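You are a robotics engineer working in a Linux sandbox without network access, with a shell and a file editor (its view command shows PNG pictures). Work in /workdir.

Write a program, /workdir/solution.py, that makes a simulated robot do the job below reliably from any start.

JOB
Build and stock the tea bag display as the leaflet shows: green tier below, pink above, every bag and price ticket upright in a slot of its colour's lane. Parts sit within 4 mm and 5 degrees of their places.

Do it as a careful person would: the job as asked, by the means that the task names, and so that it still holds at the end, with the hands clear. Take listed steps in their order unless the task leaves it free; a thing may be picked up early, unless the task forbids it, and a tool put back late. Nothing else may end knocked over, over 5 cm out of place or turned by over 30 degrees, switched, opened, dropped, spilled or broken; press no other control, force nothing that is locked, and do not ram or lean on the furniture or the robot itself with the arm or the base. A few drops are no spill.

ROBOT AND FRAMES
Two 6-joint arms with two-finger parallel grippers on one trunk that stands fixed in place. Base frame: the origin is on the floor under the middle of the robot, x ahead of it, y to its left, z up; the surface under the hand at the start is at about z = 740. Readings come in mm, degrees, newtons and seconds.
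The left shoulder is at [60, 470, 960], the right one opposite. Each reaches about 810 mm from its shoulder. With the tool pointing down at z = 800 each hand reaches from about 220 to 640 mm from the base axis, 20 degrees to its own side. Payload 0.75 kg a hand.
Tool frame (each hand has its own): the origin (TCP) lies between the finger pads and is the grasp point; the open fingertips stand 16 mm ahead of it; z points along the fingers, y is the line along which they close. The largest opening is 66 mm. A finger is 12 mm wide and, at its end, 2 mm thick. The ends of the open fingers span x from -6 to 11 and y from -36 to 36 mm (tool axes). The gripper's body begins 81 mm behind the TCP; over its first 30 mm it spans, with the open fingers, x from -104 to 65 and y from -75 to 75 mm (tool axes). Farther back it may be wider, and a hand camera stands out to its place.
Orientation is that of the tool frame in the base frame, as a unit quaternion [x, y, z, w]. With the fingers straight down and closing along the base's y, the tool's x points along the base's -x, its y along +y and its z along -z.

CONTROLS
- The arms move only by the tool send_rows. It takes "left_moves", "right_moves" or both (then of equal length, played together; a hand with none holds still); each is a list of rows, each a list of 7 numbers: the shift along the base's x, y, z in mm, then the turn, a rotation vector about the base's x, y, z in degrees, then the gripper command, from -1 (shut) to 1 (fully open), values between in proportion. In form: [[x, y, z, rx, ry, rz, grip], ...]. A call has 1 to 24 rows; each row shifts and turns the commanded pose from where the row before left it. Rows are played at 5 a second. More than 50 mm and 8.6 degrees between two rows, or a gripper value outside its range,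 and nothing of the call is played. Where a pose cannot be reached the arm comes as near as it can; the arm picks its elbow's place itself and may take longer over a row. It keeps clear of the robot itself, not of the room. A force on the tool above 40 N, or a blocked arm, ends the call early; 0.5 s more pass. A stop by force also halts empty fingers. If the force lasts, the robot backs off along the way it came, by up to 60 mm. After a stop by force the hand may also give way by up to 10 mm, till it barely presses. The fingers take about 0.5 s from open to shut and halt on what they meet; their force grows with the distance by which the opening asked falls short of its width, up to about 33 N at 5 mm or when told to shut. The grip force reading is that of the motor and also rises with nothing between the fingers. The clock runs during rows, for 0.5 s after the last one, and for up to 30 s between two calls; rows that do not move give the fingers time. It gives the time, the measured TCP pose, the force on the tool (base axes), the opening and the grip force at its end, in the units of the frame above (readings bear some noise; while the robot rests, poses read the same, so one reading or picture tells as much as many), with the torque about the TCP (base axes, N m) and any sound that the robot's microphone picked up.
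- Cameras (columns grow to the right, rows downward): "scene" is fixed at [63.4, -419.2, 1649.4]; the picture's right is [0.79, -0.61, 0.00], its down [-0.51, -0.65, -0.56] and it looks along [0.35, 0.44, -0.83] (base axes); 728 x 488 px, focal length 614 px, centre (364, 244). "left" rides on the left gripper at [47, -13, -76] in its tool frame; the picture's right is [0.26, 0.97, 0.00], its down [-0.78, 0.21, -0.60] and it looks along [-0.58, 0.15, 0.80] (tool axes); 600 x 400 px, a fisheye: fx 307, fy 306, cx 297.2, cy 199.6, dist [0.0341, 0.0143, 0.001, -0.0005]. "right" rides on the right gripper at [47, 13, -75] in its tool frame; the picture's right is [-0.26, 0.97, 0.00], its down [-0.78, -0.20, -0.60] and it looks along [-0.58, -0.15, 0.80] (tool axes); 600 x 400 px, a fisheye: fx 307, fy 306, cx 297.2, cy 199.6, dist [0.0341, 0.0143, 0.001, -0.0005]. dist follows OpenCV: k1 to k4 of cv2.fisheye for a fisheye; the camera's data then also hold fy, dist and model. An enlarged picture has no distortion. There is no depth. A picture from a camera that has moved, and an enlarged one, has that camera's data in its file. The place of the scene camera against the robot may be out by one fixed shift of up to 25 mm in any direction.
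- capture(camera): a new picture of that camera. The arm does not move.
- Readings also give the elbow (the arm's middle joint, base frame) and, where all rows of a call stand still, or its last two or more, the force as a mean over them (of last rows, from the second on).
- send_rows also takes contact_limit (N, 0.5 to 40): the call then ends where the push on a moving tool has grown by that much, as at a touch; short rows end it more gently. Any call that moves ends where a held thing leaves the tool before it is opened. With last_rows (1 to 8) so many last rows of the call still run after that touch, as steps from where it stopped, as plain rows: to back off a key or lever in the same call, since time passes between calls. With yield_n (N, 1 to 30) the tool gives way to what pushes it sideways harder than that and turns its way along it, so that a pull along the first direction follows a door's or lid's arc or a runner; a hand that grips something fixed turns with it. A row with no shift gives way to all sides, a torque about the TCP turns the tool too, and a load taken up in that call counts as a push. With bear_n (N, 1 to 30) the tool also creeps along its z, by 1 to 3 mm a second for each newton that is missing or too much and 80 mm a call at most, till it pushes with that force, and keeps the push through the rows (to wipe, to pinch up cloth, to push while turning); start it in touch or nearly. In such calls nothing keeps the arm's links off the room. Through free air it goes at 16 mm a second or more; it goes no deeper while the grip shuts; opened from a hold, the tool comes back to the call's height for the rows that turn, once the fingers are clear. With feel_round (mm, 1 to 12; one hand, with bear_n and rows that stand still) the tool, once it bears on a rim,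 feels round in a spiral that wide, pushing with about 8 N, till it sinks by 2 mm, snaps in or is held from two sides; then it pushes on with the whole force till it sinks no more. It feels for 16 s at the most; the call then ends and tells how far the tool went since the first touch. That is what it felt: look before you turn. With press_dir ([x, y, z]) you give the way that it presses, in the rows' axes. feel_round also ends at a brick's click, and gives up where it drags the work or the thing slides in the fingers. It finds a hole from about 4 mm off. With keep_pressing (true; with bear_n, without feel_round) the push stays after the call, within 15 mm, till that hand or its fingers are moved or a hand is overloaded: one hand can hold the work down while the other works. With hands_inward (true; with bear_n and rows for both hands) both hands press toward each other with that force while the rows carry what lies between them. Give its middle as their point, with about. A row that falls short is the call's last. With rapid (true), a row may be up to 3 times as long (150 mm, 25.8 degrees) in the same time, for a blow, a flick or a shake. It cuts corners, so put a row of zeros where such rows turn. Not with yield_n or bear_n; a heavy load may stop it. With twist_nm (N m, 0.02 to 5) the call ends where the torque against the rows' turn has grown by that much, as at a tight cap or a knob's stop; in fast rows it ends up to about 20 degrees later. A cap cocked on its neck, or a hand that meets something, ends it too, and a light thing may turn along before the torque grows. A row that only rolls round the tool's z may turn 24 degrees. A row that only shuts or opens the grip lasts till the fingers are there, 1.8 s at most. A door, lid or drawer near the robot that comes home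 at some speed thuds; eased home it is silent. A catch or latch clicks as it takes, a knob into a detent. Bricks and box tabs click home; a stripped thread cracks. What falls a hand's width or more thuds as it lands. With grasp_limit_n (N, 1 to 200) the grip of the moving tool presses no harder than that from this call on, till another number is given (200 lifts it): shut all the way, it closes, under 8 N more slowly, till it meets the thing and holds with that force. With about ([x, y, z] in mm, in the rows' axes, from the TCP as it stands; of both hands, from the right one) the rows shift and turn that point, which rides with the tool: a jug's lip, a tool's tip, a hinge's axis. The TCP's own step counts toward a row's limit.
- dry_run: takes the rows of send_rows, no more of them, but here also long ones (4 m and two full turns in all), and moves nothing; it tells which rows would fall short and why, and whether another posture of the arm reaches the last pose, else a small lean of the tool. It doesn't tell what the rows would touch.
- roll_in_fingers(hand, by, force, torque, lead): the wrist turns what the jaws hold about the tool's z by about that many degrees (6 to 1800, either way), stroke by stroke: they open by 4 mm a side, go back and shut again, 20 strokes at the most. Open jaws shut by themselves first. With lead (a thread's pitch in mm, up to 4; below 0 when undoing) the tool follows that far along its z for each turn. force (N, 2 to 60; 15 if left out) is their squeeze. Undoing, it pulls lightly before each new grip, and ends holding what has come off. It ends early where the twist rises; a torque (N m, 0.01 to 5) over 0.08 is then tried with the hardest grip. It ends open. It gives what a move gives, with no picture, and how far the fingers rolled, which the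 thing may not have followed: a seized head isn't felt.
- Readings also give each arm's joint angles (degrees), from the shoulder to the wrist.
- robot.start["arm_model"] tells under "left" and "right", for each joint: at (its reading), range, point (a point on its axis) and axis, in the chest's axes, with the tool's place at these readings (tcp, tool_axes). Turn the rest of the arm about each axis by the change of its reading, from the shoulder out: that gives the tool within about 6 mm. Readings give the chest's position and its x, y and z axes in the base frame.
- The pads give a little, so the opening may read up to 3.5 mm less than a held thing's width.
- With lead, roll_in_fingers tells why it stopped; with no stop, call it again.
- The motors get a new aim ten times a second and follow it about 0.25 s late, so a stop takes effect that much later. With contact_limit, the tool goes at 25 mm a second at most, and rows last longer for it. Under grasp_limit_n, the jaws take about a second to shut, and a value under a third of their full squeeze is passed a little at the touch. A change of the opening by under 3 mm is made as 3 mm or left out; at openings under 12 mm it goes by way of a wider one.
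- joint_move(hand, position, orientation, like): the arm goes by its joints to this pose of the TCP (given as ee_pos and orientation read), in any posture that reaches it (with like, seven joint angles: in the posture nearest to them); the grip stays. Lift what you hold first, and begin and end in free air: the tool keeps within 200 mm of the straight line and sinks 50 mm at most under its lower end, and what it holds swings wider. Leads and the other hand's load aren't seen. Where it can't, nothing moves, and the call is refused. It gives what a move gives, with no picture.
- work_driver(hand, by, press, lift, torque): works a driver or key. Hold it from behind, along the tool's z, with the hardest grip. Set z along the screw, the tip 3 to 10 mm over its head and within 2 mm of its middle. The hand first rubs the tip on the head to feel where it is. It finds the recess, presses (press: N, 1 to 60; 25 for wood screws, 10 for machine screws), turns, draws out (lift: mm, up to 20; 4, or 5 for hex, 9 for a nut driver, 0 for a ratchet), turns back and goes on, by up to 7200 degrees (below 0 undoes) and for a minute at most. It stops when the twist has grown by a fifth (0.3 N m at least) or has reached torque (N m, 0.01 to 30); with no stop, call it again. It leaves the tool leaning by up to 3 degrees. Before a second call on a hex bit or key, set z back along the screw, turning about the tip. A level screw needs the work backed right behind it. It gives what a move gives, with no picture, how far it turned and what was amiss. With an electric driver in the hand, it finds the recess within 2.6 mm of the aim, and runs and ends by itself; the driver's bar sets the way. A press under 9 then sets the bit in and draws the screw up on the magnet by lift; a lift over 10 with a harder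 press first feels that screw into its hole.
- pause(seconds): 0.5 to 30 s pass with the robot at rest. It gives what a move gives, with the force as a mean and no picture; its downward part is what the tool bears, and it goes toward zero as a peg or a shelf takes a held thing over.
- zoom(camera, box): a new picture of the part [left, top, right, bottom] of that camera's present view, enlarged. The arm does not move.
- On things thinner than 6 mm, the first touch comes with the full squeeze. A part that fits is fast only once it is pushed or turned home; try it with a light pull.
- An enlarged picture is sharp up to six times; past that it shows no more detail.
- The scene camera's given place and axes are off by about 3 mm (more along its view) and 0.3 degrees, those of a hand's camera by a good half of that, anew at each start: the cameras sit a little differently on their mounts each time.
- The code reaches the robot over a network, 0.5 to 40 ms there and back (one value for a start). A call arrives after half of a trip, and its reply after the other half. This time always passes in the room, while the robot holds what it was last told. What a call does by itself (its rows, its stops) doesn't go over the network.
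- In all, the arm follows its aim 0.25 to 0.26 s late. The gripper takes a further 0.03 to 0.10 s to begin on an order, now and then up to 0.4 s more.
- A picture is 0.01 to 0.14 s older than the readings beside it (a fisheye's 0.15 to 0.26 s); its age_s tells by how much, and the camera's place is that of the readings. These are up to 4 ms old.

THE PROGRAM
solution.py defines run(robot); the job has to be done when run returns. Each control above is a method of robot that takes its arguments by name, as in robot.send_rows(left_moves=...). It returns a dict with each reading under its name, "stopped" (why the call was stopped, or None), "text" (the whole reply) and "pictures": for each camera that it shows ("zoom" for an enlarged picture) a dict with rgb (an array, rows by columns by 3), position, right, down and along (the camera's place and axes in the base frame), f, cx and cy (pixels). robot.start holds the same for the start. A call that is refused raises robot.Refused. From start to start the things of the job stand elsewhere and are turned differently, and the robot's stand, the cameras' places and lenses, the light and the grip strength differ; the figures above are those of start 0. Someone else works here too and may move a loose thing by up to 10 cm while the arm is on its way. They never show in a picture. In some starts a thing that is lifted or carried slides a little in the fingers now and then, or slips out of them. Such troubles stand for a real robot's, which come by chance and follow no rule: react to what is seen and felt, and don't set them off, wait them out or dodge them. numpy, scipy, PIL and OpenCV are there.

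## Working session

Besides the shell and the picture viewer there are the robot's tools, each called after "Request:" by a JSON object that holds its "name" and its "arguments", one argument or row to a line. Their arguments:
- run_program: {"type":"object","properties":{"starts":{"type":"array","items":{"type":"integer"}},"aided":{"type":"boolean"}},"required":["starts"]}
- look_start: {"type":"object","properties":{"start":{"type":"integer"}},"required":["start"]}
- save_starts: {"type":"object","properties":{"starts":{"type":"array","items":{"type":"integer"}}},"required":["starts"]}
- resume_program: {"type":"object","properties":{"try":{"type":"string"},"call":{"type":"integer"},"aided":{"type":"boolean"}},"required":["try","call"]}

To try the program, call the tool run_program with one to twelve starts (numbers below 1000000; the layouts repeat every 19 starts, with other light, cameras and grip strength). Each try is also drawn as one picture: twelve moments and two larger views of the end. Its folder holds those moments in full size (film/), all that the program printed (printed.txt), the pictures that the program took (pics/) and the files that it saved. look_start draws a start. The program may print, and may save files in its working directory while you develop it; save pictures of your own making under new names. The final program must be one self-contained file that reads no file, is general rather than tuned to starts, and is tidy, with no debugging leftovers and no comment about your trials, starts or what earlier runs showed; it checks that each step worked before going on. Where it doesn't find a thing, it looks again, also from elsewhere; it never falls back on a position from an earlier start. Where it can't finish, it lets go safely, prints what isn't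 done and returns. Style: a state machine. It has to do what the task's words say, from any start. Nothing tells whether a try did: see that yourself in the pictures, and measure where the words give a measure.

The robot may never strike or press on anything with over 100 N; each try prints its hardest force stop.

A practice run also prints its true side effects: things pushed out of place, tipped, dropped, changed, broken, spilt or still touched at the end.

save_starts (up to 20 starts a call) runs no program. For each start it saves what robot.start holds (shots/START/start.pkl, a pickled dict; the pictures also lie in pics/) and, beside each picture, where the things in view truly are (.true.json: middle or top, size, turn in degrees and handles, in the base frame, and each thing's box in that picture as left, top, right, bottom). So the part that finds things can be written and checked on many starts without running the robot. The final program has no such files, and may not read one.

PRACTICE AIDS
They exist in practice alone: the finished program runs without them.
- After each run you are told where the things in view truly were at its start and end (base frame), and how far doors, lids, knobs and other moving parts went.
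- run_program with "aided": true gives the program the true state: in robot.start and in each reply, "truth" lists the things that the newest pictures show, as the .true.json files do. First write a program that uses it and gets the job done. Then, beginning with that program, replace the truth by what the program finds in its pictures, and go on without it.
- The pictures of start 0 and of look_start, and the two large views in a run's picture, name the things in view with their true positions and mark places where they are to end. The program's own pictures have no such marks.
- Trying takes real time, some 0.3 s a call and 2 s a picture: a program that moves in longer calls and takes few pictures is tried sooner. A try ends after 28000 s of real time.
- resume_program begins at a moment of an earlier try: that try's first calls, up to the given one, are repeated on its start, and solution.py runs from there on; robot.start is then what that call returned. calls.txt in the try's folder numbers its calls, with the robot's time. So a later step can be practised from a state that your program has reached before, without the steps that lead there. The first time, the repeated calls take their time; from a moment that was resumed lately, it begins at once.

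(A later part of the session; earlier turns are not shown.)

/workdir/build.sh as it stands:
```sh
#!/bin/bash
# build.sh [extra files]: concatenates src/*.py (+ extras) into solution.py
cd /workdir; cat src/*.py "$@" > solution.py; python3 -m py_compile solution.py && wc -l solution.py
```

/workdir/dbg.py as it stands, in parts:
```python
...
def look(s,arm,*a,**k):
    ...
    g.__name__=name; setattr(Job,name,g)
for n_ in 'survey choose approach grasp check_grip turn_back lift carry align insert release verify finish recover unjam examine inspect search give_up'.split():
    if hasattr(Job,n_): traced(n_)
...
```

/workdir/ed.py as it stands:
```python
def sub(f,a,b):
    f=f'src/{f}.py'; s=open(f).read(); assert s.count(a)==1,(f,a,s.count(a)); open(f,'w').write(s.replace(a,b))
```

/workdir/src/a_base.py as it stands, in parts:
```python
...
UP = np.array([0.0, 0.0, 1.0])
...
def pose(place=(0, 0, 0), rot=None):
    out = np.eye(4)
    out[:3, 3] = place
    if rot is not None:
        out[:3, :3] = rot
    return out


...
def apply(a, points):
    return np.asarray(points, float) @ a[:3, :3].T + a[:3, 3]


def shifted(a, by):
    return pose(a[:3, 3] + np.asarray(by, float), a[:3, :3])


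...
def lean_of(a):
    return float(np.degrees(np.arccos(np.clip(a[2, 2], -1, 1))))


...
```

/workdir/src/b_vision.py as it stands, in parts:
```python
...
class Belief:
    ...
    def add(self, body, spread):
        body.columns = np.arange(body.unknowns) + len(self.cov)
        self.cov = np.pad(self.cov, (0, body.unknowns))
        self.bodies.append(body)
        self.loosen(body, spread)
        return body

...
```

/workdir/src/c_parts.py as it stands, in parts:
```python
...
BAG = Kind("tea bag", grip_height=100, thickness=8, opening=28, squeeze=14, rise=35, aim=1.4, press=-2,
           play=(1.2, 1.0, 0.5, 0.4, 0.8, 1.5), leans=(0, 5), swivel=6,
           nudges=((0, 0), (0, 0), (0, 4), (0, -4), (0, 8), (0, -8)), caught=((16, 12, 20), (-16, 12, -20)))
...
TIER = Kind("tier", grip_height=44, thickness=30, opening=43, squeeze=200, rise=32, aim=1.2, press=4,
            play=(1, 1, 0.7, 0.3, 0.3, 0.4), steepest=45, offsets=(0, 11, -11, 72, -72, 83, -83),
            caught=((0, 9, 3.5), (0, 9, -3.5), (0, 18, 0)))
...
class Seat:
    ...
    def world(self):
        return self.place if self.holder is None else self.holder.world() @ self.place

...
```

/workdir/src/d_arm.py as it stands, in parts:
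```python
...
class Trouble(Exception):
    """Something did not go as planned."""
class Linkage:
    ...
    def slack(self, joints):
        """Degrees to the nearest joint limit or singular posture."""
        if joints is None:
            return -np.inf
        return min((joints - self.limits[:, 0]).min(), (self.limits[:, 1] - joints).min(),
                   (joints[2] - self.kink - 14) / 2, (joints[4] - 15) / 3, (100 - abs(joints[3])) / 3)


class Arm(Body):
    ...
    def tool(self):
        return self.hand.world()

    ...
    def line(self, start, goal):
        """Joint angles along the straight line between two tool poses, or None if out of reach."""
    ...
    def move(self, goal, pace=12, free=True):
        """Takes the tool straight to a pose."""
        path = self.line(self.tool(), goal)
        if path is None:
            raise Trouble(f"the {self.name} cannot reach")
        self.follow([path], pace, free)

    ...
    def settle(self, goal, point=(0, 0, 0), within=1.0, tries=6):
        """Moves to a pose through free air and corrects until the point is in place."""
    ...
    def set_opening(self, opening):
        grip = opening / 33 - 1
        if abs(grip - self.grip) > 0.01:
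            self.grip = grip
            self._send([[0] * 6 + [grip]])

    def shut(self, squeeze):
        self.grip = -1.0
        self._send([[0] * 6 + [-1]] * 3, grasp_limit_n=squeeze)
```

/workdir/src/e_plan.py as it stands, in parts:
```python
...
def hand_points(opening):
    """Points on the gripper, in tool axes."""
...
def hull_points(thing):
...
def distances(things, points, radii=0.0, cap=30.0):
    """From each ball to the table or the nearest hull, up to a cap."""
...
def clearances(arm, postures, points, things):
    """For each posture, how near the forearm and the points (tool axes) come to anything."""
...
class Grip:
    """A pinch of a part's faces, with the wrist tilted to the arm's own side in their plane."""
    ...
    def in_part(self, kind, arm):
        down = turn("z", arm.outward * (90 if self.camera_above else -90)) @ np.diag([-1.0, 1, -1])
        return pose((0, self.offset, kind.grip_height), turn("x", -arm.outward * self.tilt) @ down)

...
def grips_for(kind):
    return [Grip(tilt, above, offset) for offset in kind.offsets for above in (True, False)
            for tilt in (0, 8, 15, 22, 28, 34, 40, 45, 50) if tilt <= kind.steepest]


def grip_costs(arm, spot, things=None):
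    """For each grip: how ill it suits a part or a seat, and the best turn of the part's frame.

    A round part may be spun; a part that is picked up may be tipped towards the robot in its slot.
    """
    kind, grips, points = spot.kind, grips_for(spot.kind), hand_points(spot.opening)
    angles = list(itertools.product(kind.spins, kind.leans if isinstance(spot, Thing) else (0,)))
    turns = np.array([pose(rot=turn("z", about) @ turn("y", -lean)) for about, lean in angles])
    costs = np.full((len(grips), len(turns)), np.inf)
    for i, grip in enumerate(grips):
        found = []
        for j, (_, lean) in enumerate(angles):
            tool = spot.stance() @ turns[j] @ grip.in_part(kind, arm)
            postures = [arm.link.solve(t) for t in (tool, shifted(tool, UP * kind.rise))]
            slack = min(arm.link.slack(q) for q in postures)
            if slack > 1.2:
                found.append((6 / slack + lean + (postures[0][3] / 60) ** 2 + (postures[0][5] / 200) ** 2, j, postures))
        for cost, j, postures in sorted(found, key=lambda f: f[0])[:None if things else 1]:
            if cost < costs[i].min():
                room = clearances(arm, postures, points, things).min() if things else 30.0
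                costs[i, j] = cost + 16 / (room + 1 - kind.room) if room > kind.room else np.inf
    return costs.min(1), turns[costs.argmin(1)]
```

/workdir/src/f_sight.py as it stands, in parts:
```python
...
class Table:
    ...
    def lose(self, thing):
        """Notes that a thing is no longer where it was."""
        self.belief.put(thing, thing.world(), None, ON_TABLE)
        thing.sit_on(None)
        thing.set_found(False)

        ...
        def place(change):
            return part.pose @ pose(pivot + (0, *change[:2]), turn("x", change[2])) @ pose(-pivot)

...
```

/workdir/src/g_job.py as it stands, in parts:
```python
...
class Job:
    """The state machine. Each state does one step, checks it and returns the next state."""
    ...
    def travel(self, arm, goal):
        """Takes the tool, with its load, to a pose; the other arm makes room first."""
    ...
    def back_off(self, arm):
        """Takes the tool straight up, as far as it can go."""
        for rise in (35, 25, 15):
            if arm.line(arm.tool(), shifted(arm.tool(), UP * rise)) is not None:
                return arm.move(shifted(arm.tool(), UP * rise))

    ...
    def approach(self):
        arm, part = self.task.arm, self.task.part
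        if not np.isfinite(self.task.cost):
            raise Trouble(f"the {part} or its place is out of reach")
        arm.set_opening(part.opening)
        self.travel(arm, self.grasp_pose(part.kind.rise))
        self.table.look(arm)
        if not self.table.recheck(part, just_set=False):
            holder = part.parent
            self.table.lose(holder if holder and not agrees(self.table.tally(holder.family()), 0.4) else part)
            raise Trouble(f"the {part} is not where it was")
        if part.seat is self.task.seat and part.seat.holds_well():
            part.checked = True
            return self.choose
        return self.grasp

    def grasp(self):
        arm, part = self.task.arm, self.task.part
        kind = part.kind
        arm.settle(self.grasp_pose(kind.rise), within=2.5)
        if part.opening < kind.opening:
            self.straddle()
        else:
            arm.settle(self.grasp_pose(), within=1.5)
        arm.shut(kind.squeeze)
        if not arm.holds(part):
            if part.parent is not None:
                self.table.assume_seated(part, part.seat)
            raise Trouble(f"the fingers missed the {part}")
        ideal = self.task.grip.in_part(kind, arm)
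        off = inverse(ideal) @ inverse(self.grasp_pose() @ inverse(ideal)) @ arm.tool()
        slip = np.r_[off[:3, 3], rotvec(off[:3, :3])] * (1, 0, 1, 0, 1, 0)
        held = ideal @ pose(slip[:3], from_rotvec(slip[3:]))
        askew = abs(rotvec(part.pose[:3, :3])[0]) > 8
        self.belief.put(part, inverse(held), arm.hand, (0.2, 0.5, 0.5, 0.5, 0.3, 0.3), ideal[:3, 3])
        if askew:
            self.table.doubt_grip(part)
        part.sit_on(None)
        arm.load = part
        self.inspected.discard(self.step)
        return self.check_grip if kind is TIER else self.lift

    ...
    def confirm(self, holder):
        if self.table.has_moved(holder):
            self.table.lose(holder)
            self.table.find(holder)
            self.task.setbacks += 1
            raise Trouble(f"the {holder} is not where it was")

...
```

```bash
cd /workdir && pkill -f mock2.py; python3 - <<'EOF'
from ed import sub
sub('c_parts','leans=(0, 5), swivel=6','leans=(0, 5, 10), swivel=6')
sub('e_plan','''def grip_costs(arm, spot, things=None):''','''def opening_for(spot, lean):
    """How far the fingers open; farther where they are to tip the part as they close."""
    return max(spot.opening, 2 * spot.kind.grip_height * np.sin(np.radians(lean)) + spot.kind.thickness + 7)


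def grip_costs(arm, spot, things=None):''')
sub('e_plan','''    kind, grips, points = spot.kind, grips_for(spot.kind), hand_points(spot.opening)
    angles = list(itertools.product(kind.spins, kind.leans if isinstance(spot, Thing) else (0,)))
''','''    kind, grips = spot.kind, grips_for(spot.kind)
    angles = list(itertools.product(kind.spins, kind.leans if isinstance(spot, Thing) else (0,)))
    hands = [hand_points(opening_for(spot, lean)) for _, lean in angles]
''')
sub('e_plan','room = clearances(arm, postures, points, things).min() if things','room = clearances(arm, postures, hands[j], things).min() if things')
sub('g_job','''        if not np.isfinite(self.task.cost):
            raise Trouble(f"the {part} or its place is out of reach")
        arm.set_opening(part.opening)
''','''        if not np.isfinite(self.task.cost):
            return self.draw_near
        arm.set_opening(opening_for(part, lean_of(self.task.turns[0])))
''')
sub('g_job','''    def grasp(self):
''','''    def draw_near(self):
        """Slides an empty tier that is out of reach towards the robot, by the front wall of a slot."""
        part = self.task.part
        things, loose = self.table.things([part]), part.kind is TIER and part.parent is None
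        grips = sorted((grip for grip in grips_for(TIER) if loose and abs(grip.offset) < 20), key=Grip.cost)
        for by, grip, arm in itertools.product((40, 25), grips, (arm for arm in self.arms if arm.load is None)):
            hold, shift = pose((-36.5, 0, 2)) @ grip.in_part(TIER, arm), np.array([-by, 0, 0])
            path = arm.line(shifted(part.world() @ hold, shift), part.world() @ hold)
            if (path is not None and arm.link.slack(path[-1]) > 2
                    and clearances(arm, path, hand_points(15), things).min() > TIER.room
                    and distances(things, apply(part.world(), hull_points(part)) + shift + UP * 10).min() > 6):
                self.task.arm = arm
                return functools.partial(self.drag, hold, shift)
        raise Trouble(f"the {part} or its place is out of reach")

    def drag(self, hold, shift):
        arm, part = self.task.arm, self.task.part
        arm.set_opening(15)
        self.travel(arm, shifted(part.world() @ hold, UP * 25))
        self.table.look(arm)
        self.confirm(part)
        for above in (20, 0):
            arm.settle(shifted(part.world() @ hold, UP * above), within=1.5)
        arm.shut(10)
        arm.move(shifted(arm.tool(), shift), 5, free=False)
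        arm.set_opening(15)
        self.back_off(arm)
        self.table.lose(part)
        return self.search

    def grasp(self):
''')
EOF
grep -n "def lose" -A6 src/f_sight.py | head -3; sed -i "s/'survey choose approach grasp/'survey choose draw_near drag approach grasp/" dbg.py
cat > exp6.py <<'EOF'

# experiment: the parked pink tier counts as out of reach once; the last bag of each caddy is tipped by 10 degrees
_app6=Job.approach; ONCE=set()
def app6(s):
    k=s.task
    if k.part.kind is TIER and k.part.place()[0]>500 and k.part.colour not in ONCE:
        ONCE.add(k.part.colour); k.cost=np.inf
    return _app6(s)
Job.approach=app6
_gc6=grip_costs
def grip_costs(arm,spot,things=None):
    if isinstance(spot,Thing) and spot.kind is BAG and spot.parent is not None and spot.parent.name=='caddy':
        i=spot.parent.seats.index(spot.seat)
        if i==0 or spot.parent.seats[i-1].part is None:
            k0=spot.kind; spot.kind=replace(BAG,leans=(10,)); c,t=_gc6(arm,spot,things); spot.kind=k0
            if np.isfinite(c).any(): return c-10,t
    return _gc6(arm,spot,things)
EOF
./build.sh dbg.py exp6.py; OMP_NUM_THREADS=1 ./py mock2.py 49 50 & OMP_NUM_THREADS=1 ./py mock2.py 123 124; wait
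```

```text
39:    def lose(self, thing):
40-        """Notes that a thing is no longer where it was."""
41-        self.belief.put(thing, thing.world(), None, ON_TABLE)
2168 solution.py
49 23 37s Rgier:28(25) Lrbag:34(23)
123 24 42s 
```

Request:
{"name": "run_program", "arguments": {
  "starts": [162,165,166]
}}

```text
start 162: the program ran to its end; ended at 1196 s after 586 calls; force stops 0; side effects: none; picture: runs/035_start162/film.png
truly, at the start (base frame, mm): green rack tier middle [584.0, -42.0, 761.0], turned -87.0 degrees; pink rack tier middle [424.0, -50.0, 761.0], turned -90.0 degrees; yellow-tagged tea bag middle [384.0, 187.0, 799.0], turned -87.0 degrees; red-tagged tea bag middle [430.0, 189.0, 799.0], turned -87.0 degrees; blue-tagged tea bag middle [475.0, 192.0, 799.0], turned -87.0 degrees; blue-tagged tea bag middle [521.0, 194.0, 799.0], turned -87.0 degrees; yellow-tagged tea bag middle [567.0, 196.0, 799.0], turned -87.0 degrees; red-tagged tea bag middle [613.0, 198.0, 799.0], turned -87.0 degrees; red-tagged tea bag middle [376.0, -308.0, 799.0], turned -89.0 degrees; blue-tagged tea bag middle [422.0, -307.0, 799.0], turned -89.0 degrees; yellow-tagged tea bag middle [468.0, -306.0, 799.0], turned -89.0 degrees; red-tagged tea bag middle [514.0, -305.0, 799.0], turned -89.0 degrees; yellow-tagged tea bag middle [560.0, -303.0, 799.0], turned -89.0 degrees; blue-tagged tea bag middle [606.0, -302.0, 799.0], turned -89.0 degrees; rack post middle [547.0, -413.0, 815.0], turned -114.0 degrees; rack post middle [591.0, -433.0, 815.0], turned -114.0 degrees
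truly, at the end (base frame, mm): green rack tier middle [425.0, -31.0, 761.0], turned -89.0 degrees; pink rack tier middle [425.0, -30.0, 900.0], turned -89.0 degrees; yellow-tagged tea bag middle [400.0, -31.0, 954.0], turned -89.0 degrees; red-tagged tea bag middle [400.0, 51.0, 954.0], turned -89.0 degrees; blue-tagged tea bag middle [401.0, -116.0, 816.0], turned -90.0 degrees; blue-tagged tea bag middle [450.0, -112.0, 816.0], turned -89.0 degrees; yellow-tagged tea bag middle [398.0, -30.0, 816.0], turned -90.0 degrees; red-tagged tea bag middle [450.0, 52.0, 954.0], turned -89.0 degrees; red-tagged tea bag middle [451.0, 53.0, 816.0], turned -89.0 degrees; blue-tagged tea bag middle [401.0, -113.0, 954.0], turned -89.0 degrees; red-tagged tea bag middle [399.0, 51.0, 816.0], turned -89.0 degrees; yellow-tagged tea bag middle [450.0, -32.0, 954.0], turned -90.0 degrees; blue-tagged tea bag middle [451.0, -113.0, 954.0], turned -89.0 degrees; rack post middle [474.0, 115.0, 829.0], turned 41.0 degrees; rack post middle [377.0, -177.0, 829.0], turned 21.0 degrees; rack post middle [477.0, -175.0, 829.0], turned -139.0 degrees
Setback: the pink tier is not where it was
Setback: the pink tier or its place is out of reach
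The display is built and stocked.

start 165: the program ran to its end; ended at 1273 s after 638 calls; force stops 0; side effects: none; picture: runs/035_start165/film.png
truly, at the start (base frame, mm): green rack tier middle [547.0, 12.0, 761.0], turned -87.0 degrees; pink rack tier middle [374.0, 0.0, 761.0], turned -88.0 degrees; yellow-tagged tea bag middle [340.0, 247.0, 799.0], turned -87.0 degrees; red-tagged tea bag middle [386.0, 250.0, 799.0], turned -87.0 degrees; blue-tagged tea bag middle [432.0, 252.0, 799.0], turned -87.0 degrees; blue-tagged tea bag middle [478.0, 255.0, 799.0], turned -87.0 degrees; yellow-tagged tea bag middle [524.0, 258.0, 799.0], turned -87.0 degrees; red-tagged tea bag middle [570.0, 260.0, 799.0], turned -87.0 degrees; red-tagged tea bag middle [345.0, -253.0, 799.0], turned -84.0 degrees; blue-tagged tea bag middle [391.0, -248.0, 799.0], turned -84.0 degrees; yellow-tagged tea bag middle [437.0, -242.0, 799.0], turned -84.0 degrees; red-tagged tea bag middle [482.0, -237.0, 799.0], turned -84.0 degrees; yellow-tagged tea bag middle [528.0, -232.0, 799.0], turned -84.0 degrees; blue-tagged tea bag middle [574.0, -227.0, 799.0], turned -84.0 degrees; rack post middle [428.0, -372.0, 815.0], turned -119.0 degrees; rack post middle [470.0, -396.0, 815.0], turned -119.0 degrees
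truly, at the end (base frame, mm): green rack tier middle [373.0, 11.0, 761.0], turned -89.0 degrees; pink rack tier middle [374.0, 10.0, 900.0], turned -89.0 degrees; yellow-tagged tea bag middle [350.0, 9.0, 816.0], turned -89.0 degrees; red-tagged tea bag middle [347.0, 91.0, 954.0], turned -89.0 degrees; blue-tagged tea bag middle [351.0, -73.0, 816.0], turned -89.0 degrees; blue-tagged tea bag middle [399.0, -73.0, 816.0], turned -89.0 degrees; yellow-tagged tea bag middle [399.0, 10.0, 954.0], turned -89.0 degrees; red-tagged tea bag middle [397.0, 95.0, 954.0], turned -89.0 degrees; red-tagged tea bag middle [398.0, 94.0, 816.0], turned -89.0 degrees; blue-tagged tea bag middle [352.0, -73.0, 954.0], turned -89.0 degrees; yellow-tagged tea bag middle [398.0, 12.0, 816.0], turned -89.0 degrees; red-tagged tea bag middle [349.0, 95.0, 816.0], turned -89.0 degrees; yellow-tagged tea bag middle [350.0, 11.0, 954.0], turned -89.0 degrees; blue-tagged tea bag middle [400.0, -72.0, 954.0], turned -89.0 degrees; rack post middle [325.0, -135.0, 829.0], turned -88.0 degrees; rack post middle [321.0, 155.0, 829.0], turned 171.0 degrees
Setback: the pink tier or its place is out of reach
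Setback: the left arm cannot reach
The display is built and stocked.

start 166: the program ran to its end; ended at 1285 s after 652 calls; force stops 0; side effects: none; picture: runs/035_start166/film.png
truly, at the start (base frame, mm): green rack tier middle [574.0, 63.0, 761.0], turned -90.0 degrees; pink rack tier middle [413.0, 53.0, 761.0], turned -85.0 degrees; yellow-tagged tea bag middle [345.0, 295.0, 799.0], turned -90.0 degrees; red-tagged tea bag middle [391.0, 295.0, 799.0], turned -90.0 degrees; blue-tagged tea bag middle [437.0, 295.0, 799.0], turned -90.0 degrees; blue-tagged tea bag middle [483.0, 295.0, 799.0], turned -90.0 degrees; yellow-tagged tea bag middle [529.0, 295.0, 799.0], turned -90.0 degrees; red-tagged tea bag middle [575.0, 295.0, 799.0], turned -90.0 degrees; red-tagged tea bag middle [353.0, -199.0, 799.0], turned -90.0 degrees; blue-tagged tea bag middle [399.0, -199.0, 799.0], turned -90.0 degrees; yellow-tagged tea bag middle [445.0, -199.0, 799.0], turned -90.0 degrees; red-tagged tea bag middle [491.0, -198.0, 799.0], turned -90.0 degrees; yellow-tagged tea bag middle [537.0, -198.0, 799.0], turned -90.0 degrees; blue-tagged tea bag middle [583.0, -198.0, 799.0], turned -90.0 degrees; rack post middle [627.0, -313.0, 815.0], turned -122.0 degrees; rack post middle [668.0, -339.0, 815.0], turned -122.0 degrees
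truly, at the end (base frame, mm): green rack tier middle [413.0, 21.0, 761.0], turned -91.0 degrees; pink rack tier middle [414.0, 21.0, 900.0], turned -91.0 degrees; yellow-tagged tea bag middle [439.0, 19.0, 954.0], turned -91.0 degrees; red-tagged tea bag middle [440.0, 103.0, 816.0], turned -91.0 degrees; blue-tagged tea bag middle [388.0, -63.0, 816.0], turned -91.0 degrees; blue-tagged tea bag middle [438.0, -61.0, 816.0], turned -90.0 degrees; yellow-tagged tea bag middle [389.0, 20.0, 954.0], turned -91.0 degrees; red-tagged tea bag middle [440.0, 102.0, 954.0], turned -90.0 degrees; red-tagged tea bag middle [391.0, 104.0, 954.0], turned -91.0 degrees; blue-tagged tea bag middle [388.0, -60.0, 954.0], turned -91.0 degrees; yellow-tagged tea bag middle [390.0, 23.0, 816.0], turned -91.0 degrees; yellow-tagged tea bag middle [440.0, 22.0, 816.0], turned -91.0 degrees; blue-tagged tea bag middle [438.0, -61.0, 954.0], turned -91.0 degrees; rack post middle [462.0, -124.0, 829.0], turned 139.0 degrees; rack post middle [362.0, -123.0, 829.0], turned 162.0 degrees; red price ticket middle [357.0, 104.0, 930.0], turned -89.0 degrees
Setback: the right arm was stopped: stopped in row 8 (right hand): the held thing left the tool; the commanded pose is now the measured one
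Setback: the pink tier or its place is out of reach
The display is built and stocked.
```

```bash
cd /workdir && for s in 162 165 166; do f=runs/035_start$s/log.txt; echo "== $s"; n=$(grep -n '^  drag' $f | head -1 | cut -d: -f1); sed -n "$((n-2)),$((n+16))p" $f | grep -v look | cut -c1-125; echo "unjam $(grep -c '  unjam' $f) REDO $(grep -c REDO $f) leaned $(grep -c 'o 49\.\|o 50\.' $f)"; done; f=runs/035_start165/log.txt; n=$(grep -n 'cannot reach' $f | head -1 | cut -d: -f1); sed -n "$((n-8)),$((n+3))p" $f | cut -c1-150;  f=runs/035_start166/log.txt; n=$(grep -n '^!' $f | head -1 | cut -d: -f1); sed -n "$((n-10)),$((n+5))p" $f | cut -c1-130
```

```text
== 162
TASK right green tier from [580.8 -43.3 740. ] to [422.2 -32.5 740. ] Grip(tilt=28, camera_above=False, offset=-72) cost inf 
  draw_near c64
  drag c64
   move c68 r by [ 276.   454.5 -311.7] off [-0.1 -0.1  1.9  0.1  0.  -0.1] f [-12.5 -10.6   1.7] o 15.2 
   move c70 r by [ 0.8 -1.1 -8.9] off [ 1.5  2.3  3.7  0.5 -0.4 -0.1] f [0.  0.3 3.3] o 15.2 
   move c71 r by [-1.5 -2.3 -3.7] off [-0.9 -0.7 -3.4 -0.1  0.2  0.1] f [4.2 3.4 1.7] o 15.2 
   move c72 r by [  0.9   0.7 -16.6] off [ 0.8  0.1  2.9  0.3 -0.1  0.2] f [-3.3 -1.7  1.8] o 15.2 
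   move c74 r by [-40.   0.   0.] off [ 8.  -7.  -1.  -0.1 -0.4 -1.4] f [12.5  6.  -1.9] o 2.8 
   move c76 r by [ 0. -0. 35.] off [-5.5  1.5 -9.7 -0.6  0.9  0.8] f [ 1.8  2.3 -4. ] o 14.8 
  search c76
   move c78 r by [  8.3 -73.6 147.9] off [-0.2  0.1 -3.1 -0.1  0.1 -0.1] f [ 6.8  4.6 -1.5] o 14.8 
   located green tier [541.1 -53.1   1.7] ['green [208 245]']
   move c82 r by [-240.2 -375.2  172.9] off [-1.1 -0.1  2.6 -0.1 -0.3 -0. ] f [3.6 0.  2.6] o 66.0 
   move c84 l by [ 2.1  1.1 -1.1] off [ 0.4  0.9 -3.2 -0.3  1.  -0. ] f [-3.1 -3.  -5.9] o 30.0 
TASK right green tier from [541.1 -53.1 740. ] to [422.2 -32.5 740. ] Grip(tilt=28, camera_above=True, offset=0) cost 4.0 t=1
   move c88 r by [ 273.2  447.7 -310.3] off [-0.2 -0.9 -3.2 -0.2  0.2 -0.1] f [-5.4 -3.6  1.2] o 43.0 
unjam 0 REDO 0 leaned 17
== 165
TASK left green tier from [551.8  -0.  740. ] to [377.8   1.5 740. ] Grip(tilt=40, camera_above=False, offset=11) cost inf t=
  draw_near c64
  drag c64
   move c68 l by [ 246.9 -503.2 -311.5] off [ 0.6 -1.5  5.8 -0.4 -0.4 -0.2] f [-10.8   9.3   1.4] o 14.9 
   move c70 l by [  0.9   1.5 -12.3] off [ 1.1 -0.5  4.1 -0.5 -0.5  0.1] f [-6.9  4.7  2.5] o 14.9 
   move c71 l by [-1.1  0.5 -4.1] off [ 0.3  1.2 -2.3  0.1  0.1  0.1] f [-10.5   9.4   1.9] o 14.9 
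   move c72 l by [ -0.3  -1.2 -17.7] off [-1.  -0.5 -2.1  0.2  0.4  0.2] f [-6.9  6.4  2.8] o 14.9 
   move c74 l by [-40.  -0.   0.] off [10.8  6.3 -0.4 -0.1 -0.2  1.1] f [11.8 -7.9 -1.1] o 2.6 
   move c76 l by [-0.  0. 35.] off [-6.1 -3.5 -5.9  0.1  0.5 -0.9] f [ 3.7 -3.3 -4.3] o 14.9 
  search c76
   move c78 l by [  6.2  80.6 144.6] off [-1.5 -0.1 -2.5  0.2  0.3  0.3] f [ 9.3 -7.2 -1. ] o 14.9 
   located green tier [516.8   4.5   3.2] ['green [202 239]']
   move c82 l by [-210.3  419.8  172.6] off [-3.1  0.3  1.1  0.3 -0.5 -0.1] f [4.7 0.3 2.7] o 65.7 
   move c84 r by [ 4.  -1.4  0.6] off [ 0.4 -0.7 -1.6 -0.   0.3  0. ] f [-4.2  2.  -5.9] o 29.7 
TASK left green tier from [516.8   4.5 740. ] to [377.8   1.5 740. ] Grip(tilt=28, camera_above=True, offset=0) cost 4.4 t=15
   move c88 l by [ 250.9 -496.2 -309. ] off [ 1.9 -0.2  4.3 -0.2 -0.4  0.4] f [-9.3  7.5  2.6] o 42.2 
unjam 2 REDO 0 leaned 19
== 166
TASK left green tier from [571.9  65.4 740. ] to [410.   24.4 740. ] Grip(tilt=28, camera_above=True, offset=11) cost inf t=8
  draw_near c47
  drag c47
   move c51 l by [ 269.  -433.3 -312.7] off [ 0.6  0.2  2.2  0.1 -0.3  0.1] f [-10.9   7.7   0.8] o 15.2 
   move c53 l by [ 0.5  0.9 -8.4] off [ 1.1 -3.6  3.4 -0.5 -0.6 -0.2] f [-3.3  1.5  1.1] o 15.2 
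   move c54 l by [-1.1  3.6 -3.4] off [-1.7  1.5 -5.6  0.3  0.3  0.3] f [ 3.8 -2.9  1.5] o 15.2 
   move c55 l by [ 1.7 -1.5  5.7] off [ 0.7  0.   0.7 -0.  -0.1 -0.1] f [-4.7  3.1 -2.1] o 15.2 
   move c56 l by [ -0.7  -0.  -20.7] off [-1.   1.4 -3.7  0.3  0.3  0.4] f [-10.5   7.    2.6] o 15.2 
   move c57 l by [ 1.  -1.4  3.8] off [ 1.3 -1.8  4.2 -0.4 -0.1 -0.2] f [ 4.9 -4.7 -0.9] o 15.2 
   move c58 l by [-1.3  1.8 -4.2] off [ 0.1  0.1 -1.1 -0.1  0.1  0.1] f [ 9.8 -6.7 -2.8] o 15.2 
   move c60 l by [-40.   0.   0.] off [ 4.5  3.3 -0.6  0.1 -0.2  0.6] f [11.5 -7.8  0.7] o 2.9 
   move c62 l by [-0. -0. 35.] off [-2.4 -0.7 -3.7  0.2  0.5 -0.5] f [-0.2 -0.5 -3.6] o 14.7 
  search c62
   move c64 l by [  7.9  78.2 140.6] off [ 1.6 -0.7  1.5  0.2 -0.4  0.1] f [ 7.8 -4.2 -0.9] o 14.7 
   located green tier [534.9  69.2   0.8] ['green [203 240]']
   move c68 l by [-232.7  354.9  166. ] off [-2.  -0.6  2.2  0.1 -1.   0.2] f [2.8 0.3 2.5] o 65.8 
   move c70 r by [ 3.4 -1.9  0.4] off [ 0.4 -0.1 -3.   0.3  0.3 -0. ] f [-3.1  2.8 -4.8] o 29.9 
unjam 0 REDO 1 leaned 9
   move c553 l by [ -0.8   0.2 -12. ] off [ 0.7 -1.1  5.7 -0.8 -0.4  0.3] f [ 4.9 -8.4  2.5] o 1.7 
   move c554 l by [ -0.7   1.  -11.1] off [ 1.  -3.2 10.9 -1.6 -0.6  0. ] f [ 2.6 -5.7  7.7] o 1.7 
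  unjam c554
   move c555 l by [-0.9  3.2 16.1] off [-0.1  0.4  1.3 -0.1  0.1 -0. ] f [-6.2 11.4 -3.5] o 1.7 
  examine c555
   move c558 l by [-100.7  521.    82.1] off [-1.9 -0.4 -0.   0.2 -0.3 -0.2] f [ 3.3 -1.3  3. ] o 1.7 
   measure blue price ticket foot change [-3.8 -1.8] ADOPTED 1.7s
  carry c559
!Trouble('the left arm cannot reach')
  recover c560
   move c562 l by [ 0.  0. 35.] off [-0.5  0.3 -5.8 -0.3  1.2  0.2] f [-1.  -0.1 -3.3] o 1.7 
  turn_back c562
   look 67 c347 0.1s hand [-0.1 -0.  -0.9 -0.2 -0.   0. ] all [356 372] part [30 30] seat [-0.4 -0.9 -0.   0.4 -0.2  0. ] 
TASK right post from [ 642.1 -377.3  747.9] to [ 359.9 -121.8  762. ] Grip(tilt=22, camera_above=True, offset=0) cost 2.3 t=682.2
   move c350 r by [ 281.5 -546.1   -7.1] off [ 0.9 -0.1  0.7  0.1 -0.1 -0.2] f [1.  0.9 1.9] o 38.1 
   look 68 c351 0.1s hand [-0.   0.3  0.2  0.1 -0.  -0.1] all [ 87 141] part [ 2 30] seat [ 0.   0.2 -0.1 -0.   0.   0. ] BAD pink
  grasp c351
   move c352 r by [-4.5 -2.5 -2.3] off [ 0.4  0.8  0.9  0.1 -0.3 -0.1] f [14.3  4.  -0.7] o 38.1 
   move c353 r by [  0.3  -0.2 -38.8] off [-0.2  0.2  1.   0.2 -0.3  0.2] f [-1.3 -0.5  0.8] o 38.1 
   opening 18.0 19.8
  lift c354
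   REPLY send_rows ['stopped in row 8 (right hand): the held thing left the tool; the commanded pose is now the measured one'] sto
!Trouble('the right arm was stopped: stopped in row 8 (right hand): the held thing left the tool; the commanded pose is now the me
  recover c355
   move c358 r by [ 0.  0. 35.] off [-2.2 -1.4 -6.5 -0.4  0.7 -0.5] f [ 0.9  0.2 -3.9] o 38.1 
  search c358
   move c361 r by [-68.6 -77.3  13.4] off [ 0.   1.2  3.7  0.  -0.4  0.2] f [ 5.6 -0.4 -2.1] o 38.1 
   look 69 c363 0.0s hand [-0.   0.1  0.   0.1 -0.  -0. ] all [38 41] 
```

```bash
cd /workdir && python3 - <<'EOF'
from ed import sub
sub('g_job','''        arm.shut(10)
''','''        arm.shut(10)
        if arm.opening < 1.5:
            raise Trouble(f"the fingers missed the {part}")
''')
EOF
./build.sh && python3 - <<'EOF'
import ast,re,collections
s=open('solution.py').read(); t=ast.parse(s)
words=collections.Counter(re.findall(r'[A-Za-z_]\w*',re.sub(r'""".*?"""','',s,flags=re.S)))
names=set()
for n in ast.walk(t):
    if isinstance(n,(ast.FunctionDef,ast.ClassDef)): names.add(n.name)
    if isinstance(n,ast.Name) and isinstance(n.ctx,ast.Store): names.add(n.id)
    if isinstance(n,ast.Attribute) and isinstance(n.ctx,ast.Store): names.add(n.attr)
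    if isinstance(n,ast.arg): names.add(n.arg)
print('once',[n for n in names if words[n]==1])
loads={n.attr for n in ast.walk(t) if isinstance(n,ast.Attribute) and isinstance(n.ctx,ast.Load)}
print('attr never read',{n.attr for n in ast.walk(t) if isinstance(n,ast.Attribute) and isinstance(n.ctx,ast.Store)}-loads)
for f in ast.walk(t):
    if isinstance(f,ast.FunctionDef):
        st={n.id for n in ast.walk(f) if isinstance(n,ast.Name) and isinstance(n.ctx,ast.Store)}|{a.arg for a in f.args.args}
        ld={n.id for n in ast.walk(f) if isinstance(n,ast.Name) and isinstance(n.ctx,ast.Load)}
        if st-ld-{'_','self'}: print(f.name,st-ld-{'_','self'})
print([(i+1,len(l)) for i,l in enumerate(s.split('\n')) if len(l)>120])
EOF
grep -n "#" solution.py | grep -v "# ----" | cut -c1-150; grep -n "\.local\|views\|\.dist\b" solution.py | cut -c1-140
```

```text
2033 solution.py
once ['HIDDEN', 'yaw_of', '__str__']
attr never read set()
candidates {'score'}
[(850, 123), (913, 124), (1505, 124)]
85:# Each material covers a short stretch of the (r, g) chromaticity plane.
699:    if colour == "green":  # its back takes on the colour of what lies behind it
1330:        good, tested = self.tally([t for t in holder.family() if t.kind is not TICKET])  # these may have tipped
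1394:        looks_like = (part.colour, "pink")  # a red face turns pale at a grazing angle
136:        self.mount, self.local = mount, local
139:        self.dist = picture["dist"] if picture.get("model") == "fisheye" else None
155:        return self.mount.world() @ self.local
159:        if self.dist is None:
168:        return angle * np.polyval([*self.dist[::-1], 1], angle ** 2)
178:        if self.dist is not None:
465:    def fit(self, views, targets, reaches=(4, 2, 1), first_guess=None):
466:        """Lays the targets onto their edges in the views; returns each target's tally."""
471:            self.edges = [Edges(view, body, self.solids()) for view in views for body in targets
510:        change = view.local @ pose(rot=best_turn) @ inverse(view.local)
516:def candidates(views, marks, area, yaws, count=4, step=4.0):
517:    """Poses on the table where the views show the marks' materials, the best first.
527:        for view in views:
```

```bash
cd /workdir && ls && cat build.sh && wc -l src/*.py solution.py && grep -n "HIDDEN\|yaw_of" src/*.py && awk 'length > 120 {print FILENAME": "FNR": "$0}' src/*.py
```

```text
__pycache__
a.txt
b.txt
brief.py
build.sh
dbg.py
dev.py
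e1.py
e2.py
ed.py
ev.py
exp1.py
exp2.py
exp3.py
exp4.py
exp5.py
exp6.py
geo_poses.pkl
geo_poses2.pkl
geofit.py
layouts.pkl
m.png
m1.txt
m2.txt
mock.py
mock2.py
mont.py
o1.txt
o2.txt
old
pics
py
replay.py
resume.py
runs
shots
snapl.py
solution.py
src
start0
t1.py
t2.py
t_align.py
t_appr.py
t_appr2.py
t_cal.py
t_col.py
t_col2.py
t_dims.py
t_err.py
t_err2.py
t_ex.py
t_ex2.py
t_far.py
t_fr.py
t_fr2.py
t_fr3.py
t_gal.py
t_geo.py
t_geo2.py
t_high.py
t_insp.py
t_insp2.py
t_jam.py
t_kin.py
t_lag.py
t_lay.py
t_leaf.py
t_loc.py
t_mc.py
t_mk.py
t_moved.py
t_mv.py
t_reach.py
t_rect.py
t_reg.py
t_rot.py
t_route.py
t_shove.py
t_sl2.py
t_slide.py
t_slip.py
t_sw.py
t_tally.py
t_tier.py
t_tmp.py
t_ver.py
#!/bin/bash
# build.sh [extra files]: concatenates src/*.py (+ extras) into solution.py
cd /workdir; cat src/*.py "$@" > solution.py; python3 -m py_compile solution.py && wc -l solution.py
    80 src/a_base.py
   465 src/b_vision.py
   252 src/c_parts.py
   244 src/d_arm.py
   169 src/e_plan.py
   257 src/f_sight.py
   566 src/g_job.py
  2033 solution.py
  4066 total
src/a_base.py:67:def yaw_of(a):
src/b_vision.py:16:BLACK, HIDDEN = MATERIALS.index("black"), MATERIALS.index("hidden")
src/d_arm.py: 53:         lean = np.degrees(np.arccos(wrist[2] / norm(wrist)) - np.arctan2(fore * np.sin(bend), upper + fore * np.cos(bend)))
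src/d_arm.py: 116:         self._stand_at(pose(self.nominal.forward(self.joints)[:3, 3], (camera_pose(picture) @ inverse(self.mount))[:3, :3]))
src/g_job.py: 38:             ends = [self.at(arm, spot, care, part if care else None) for spot, care in zip((source or part, seat), careful)]
```

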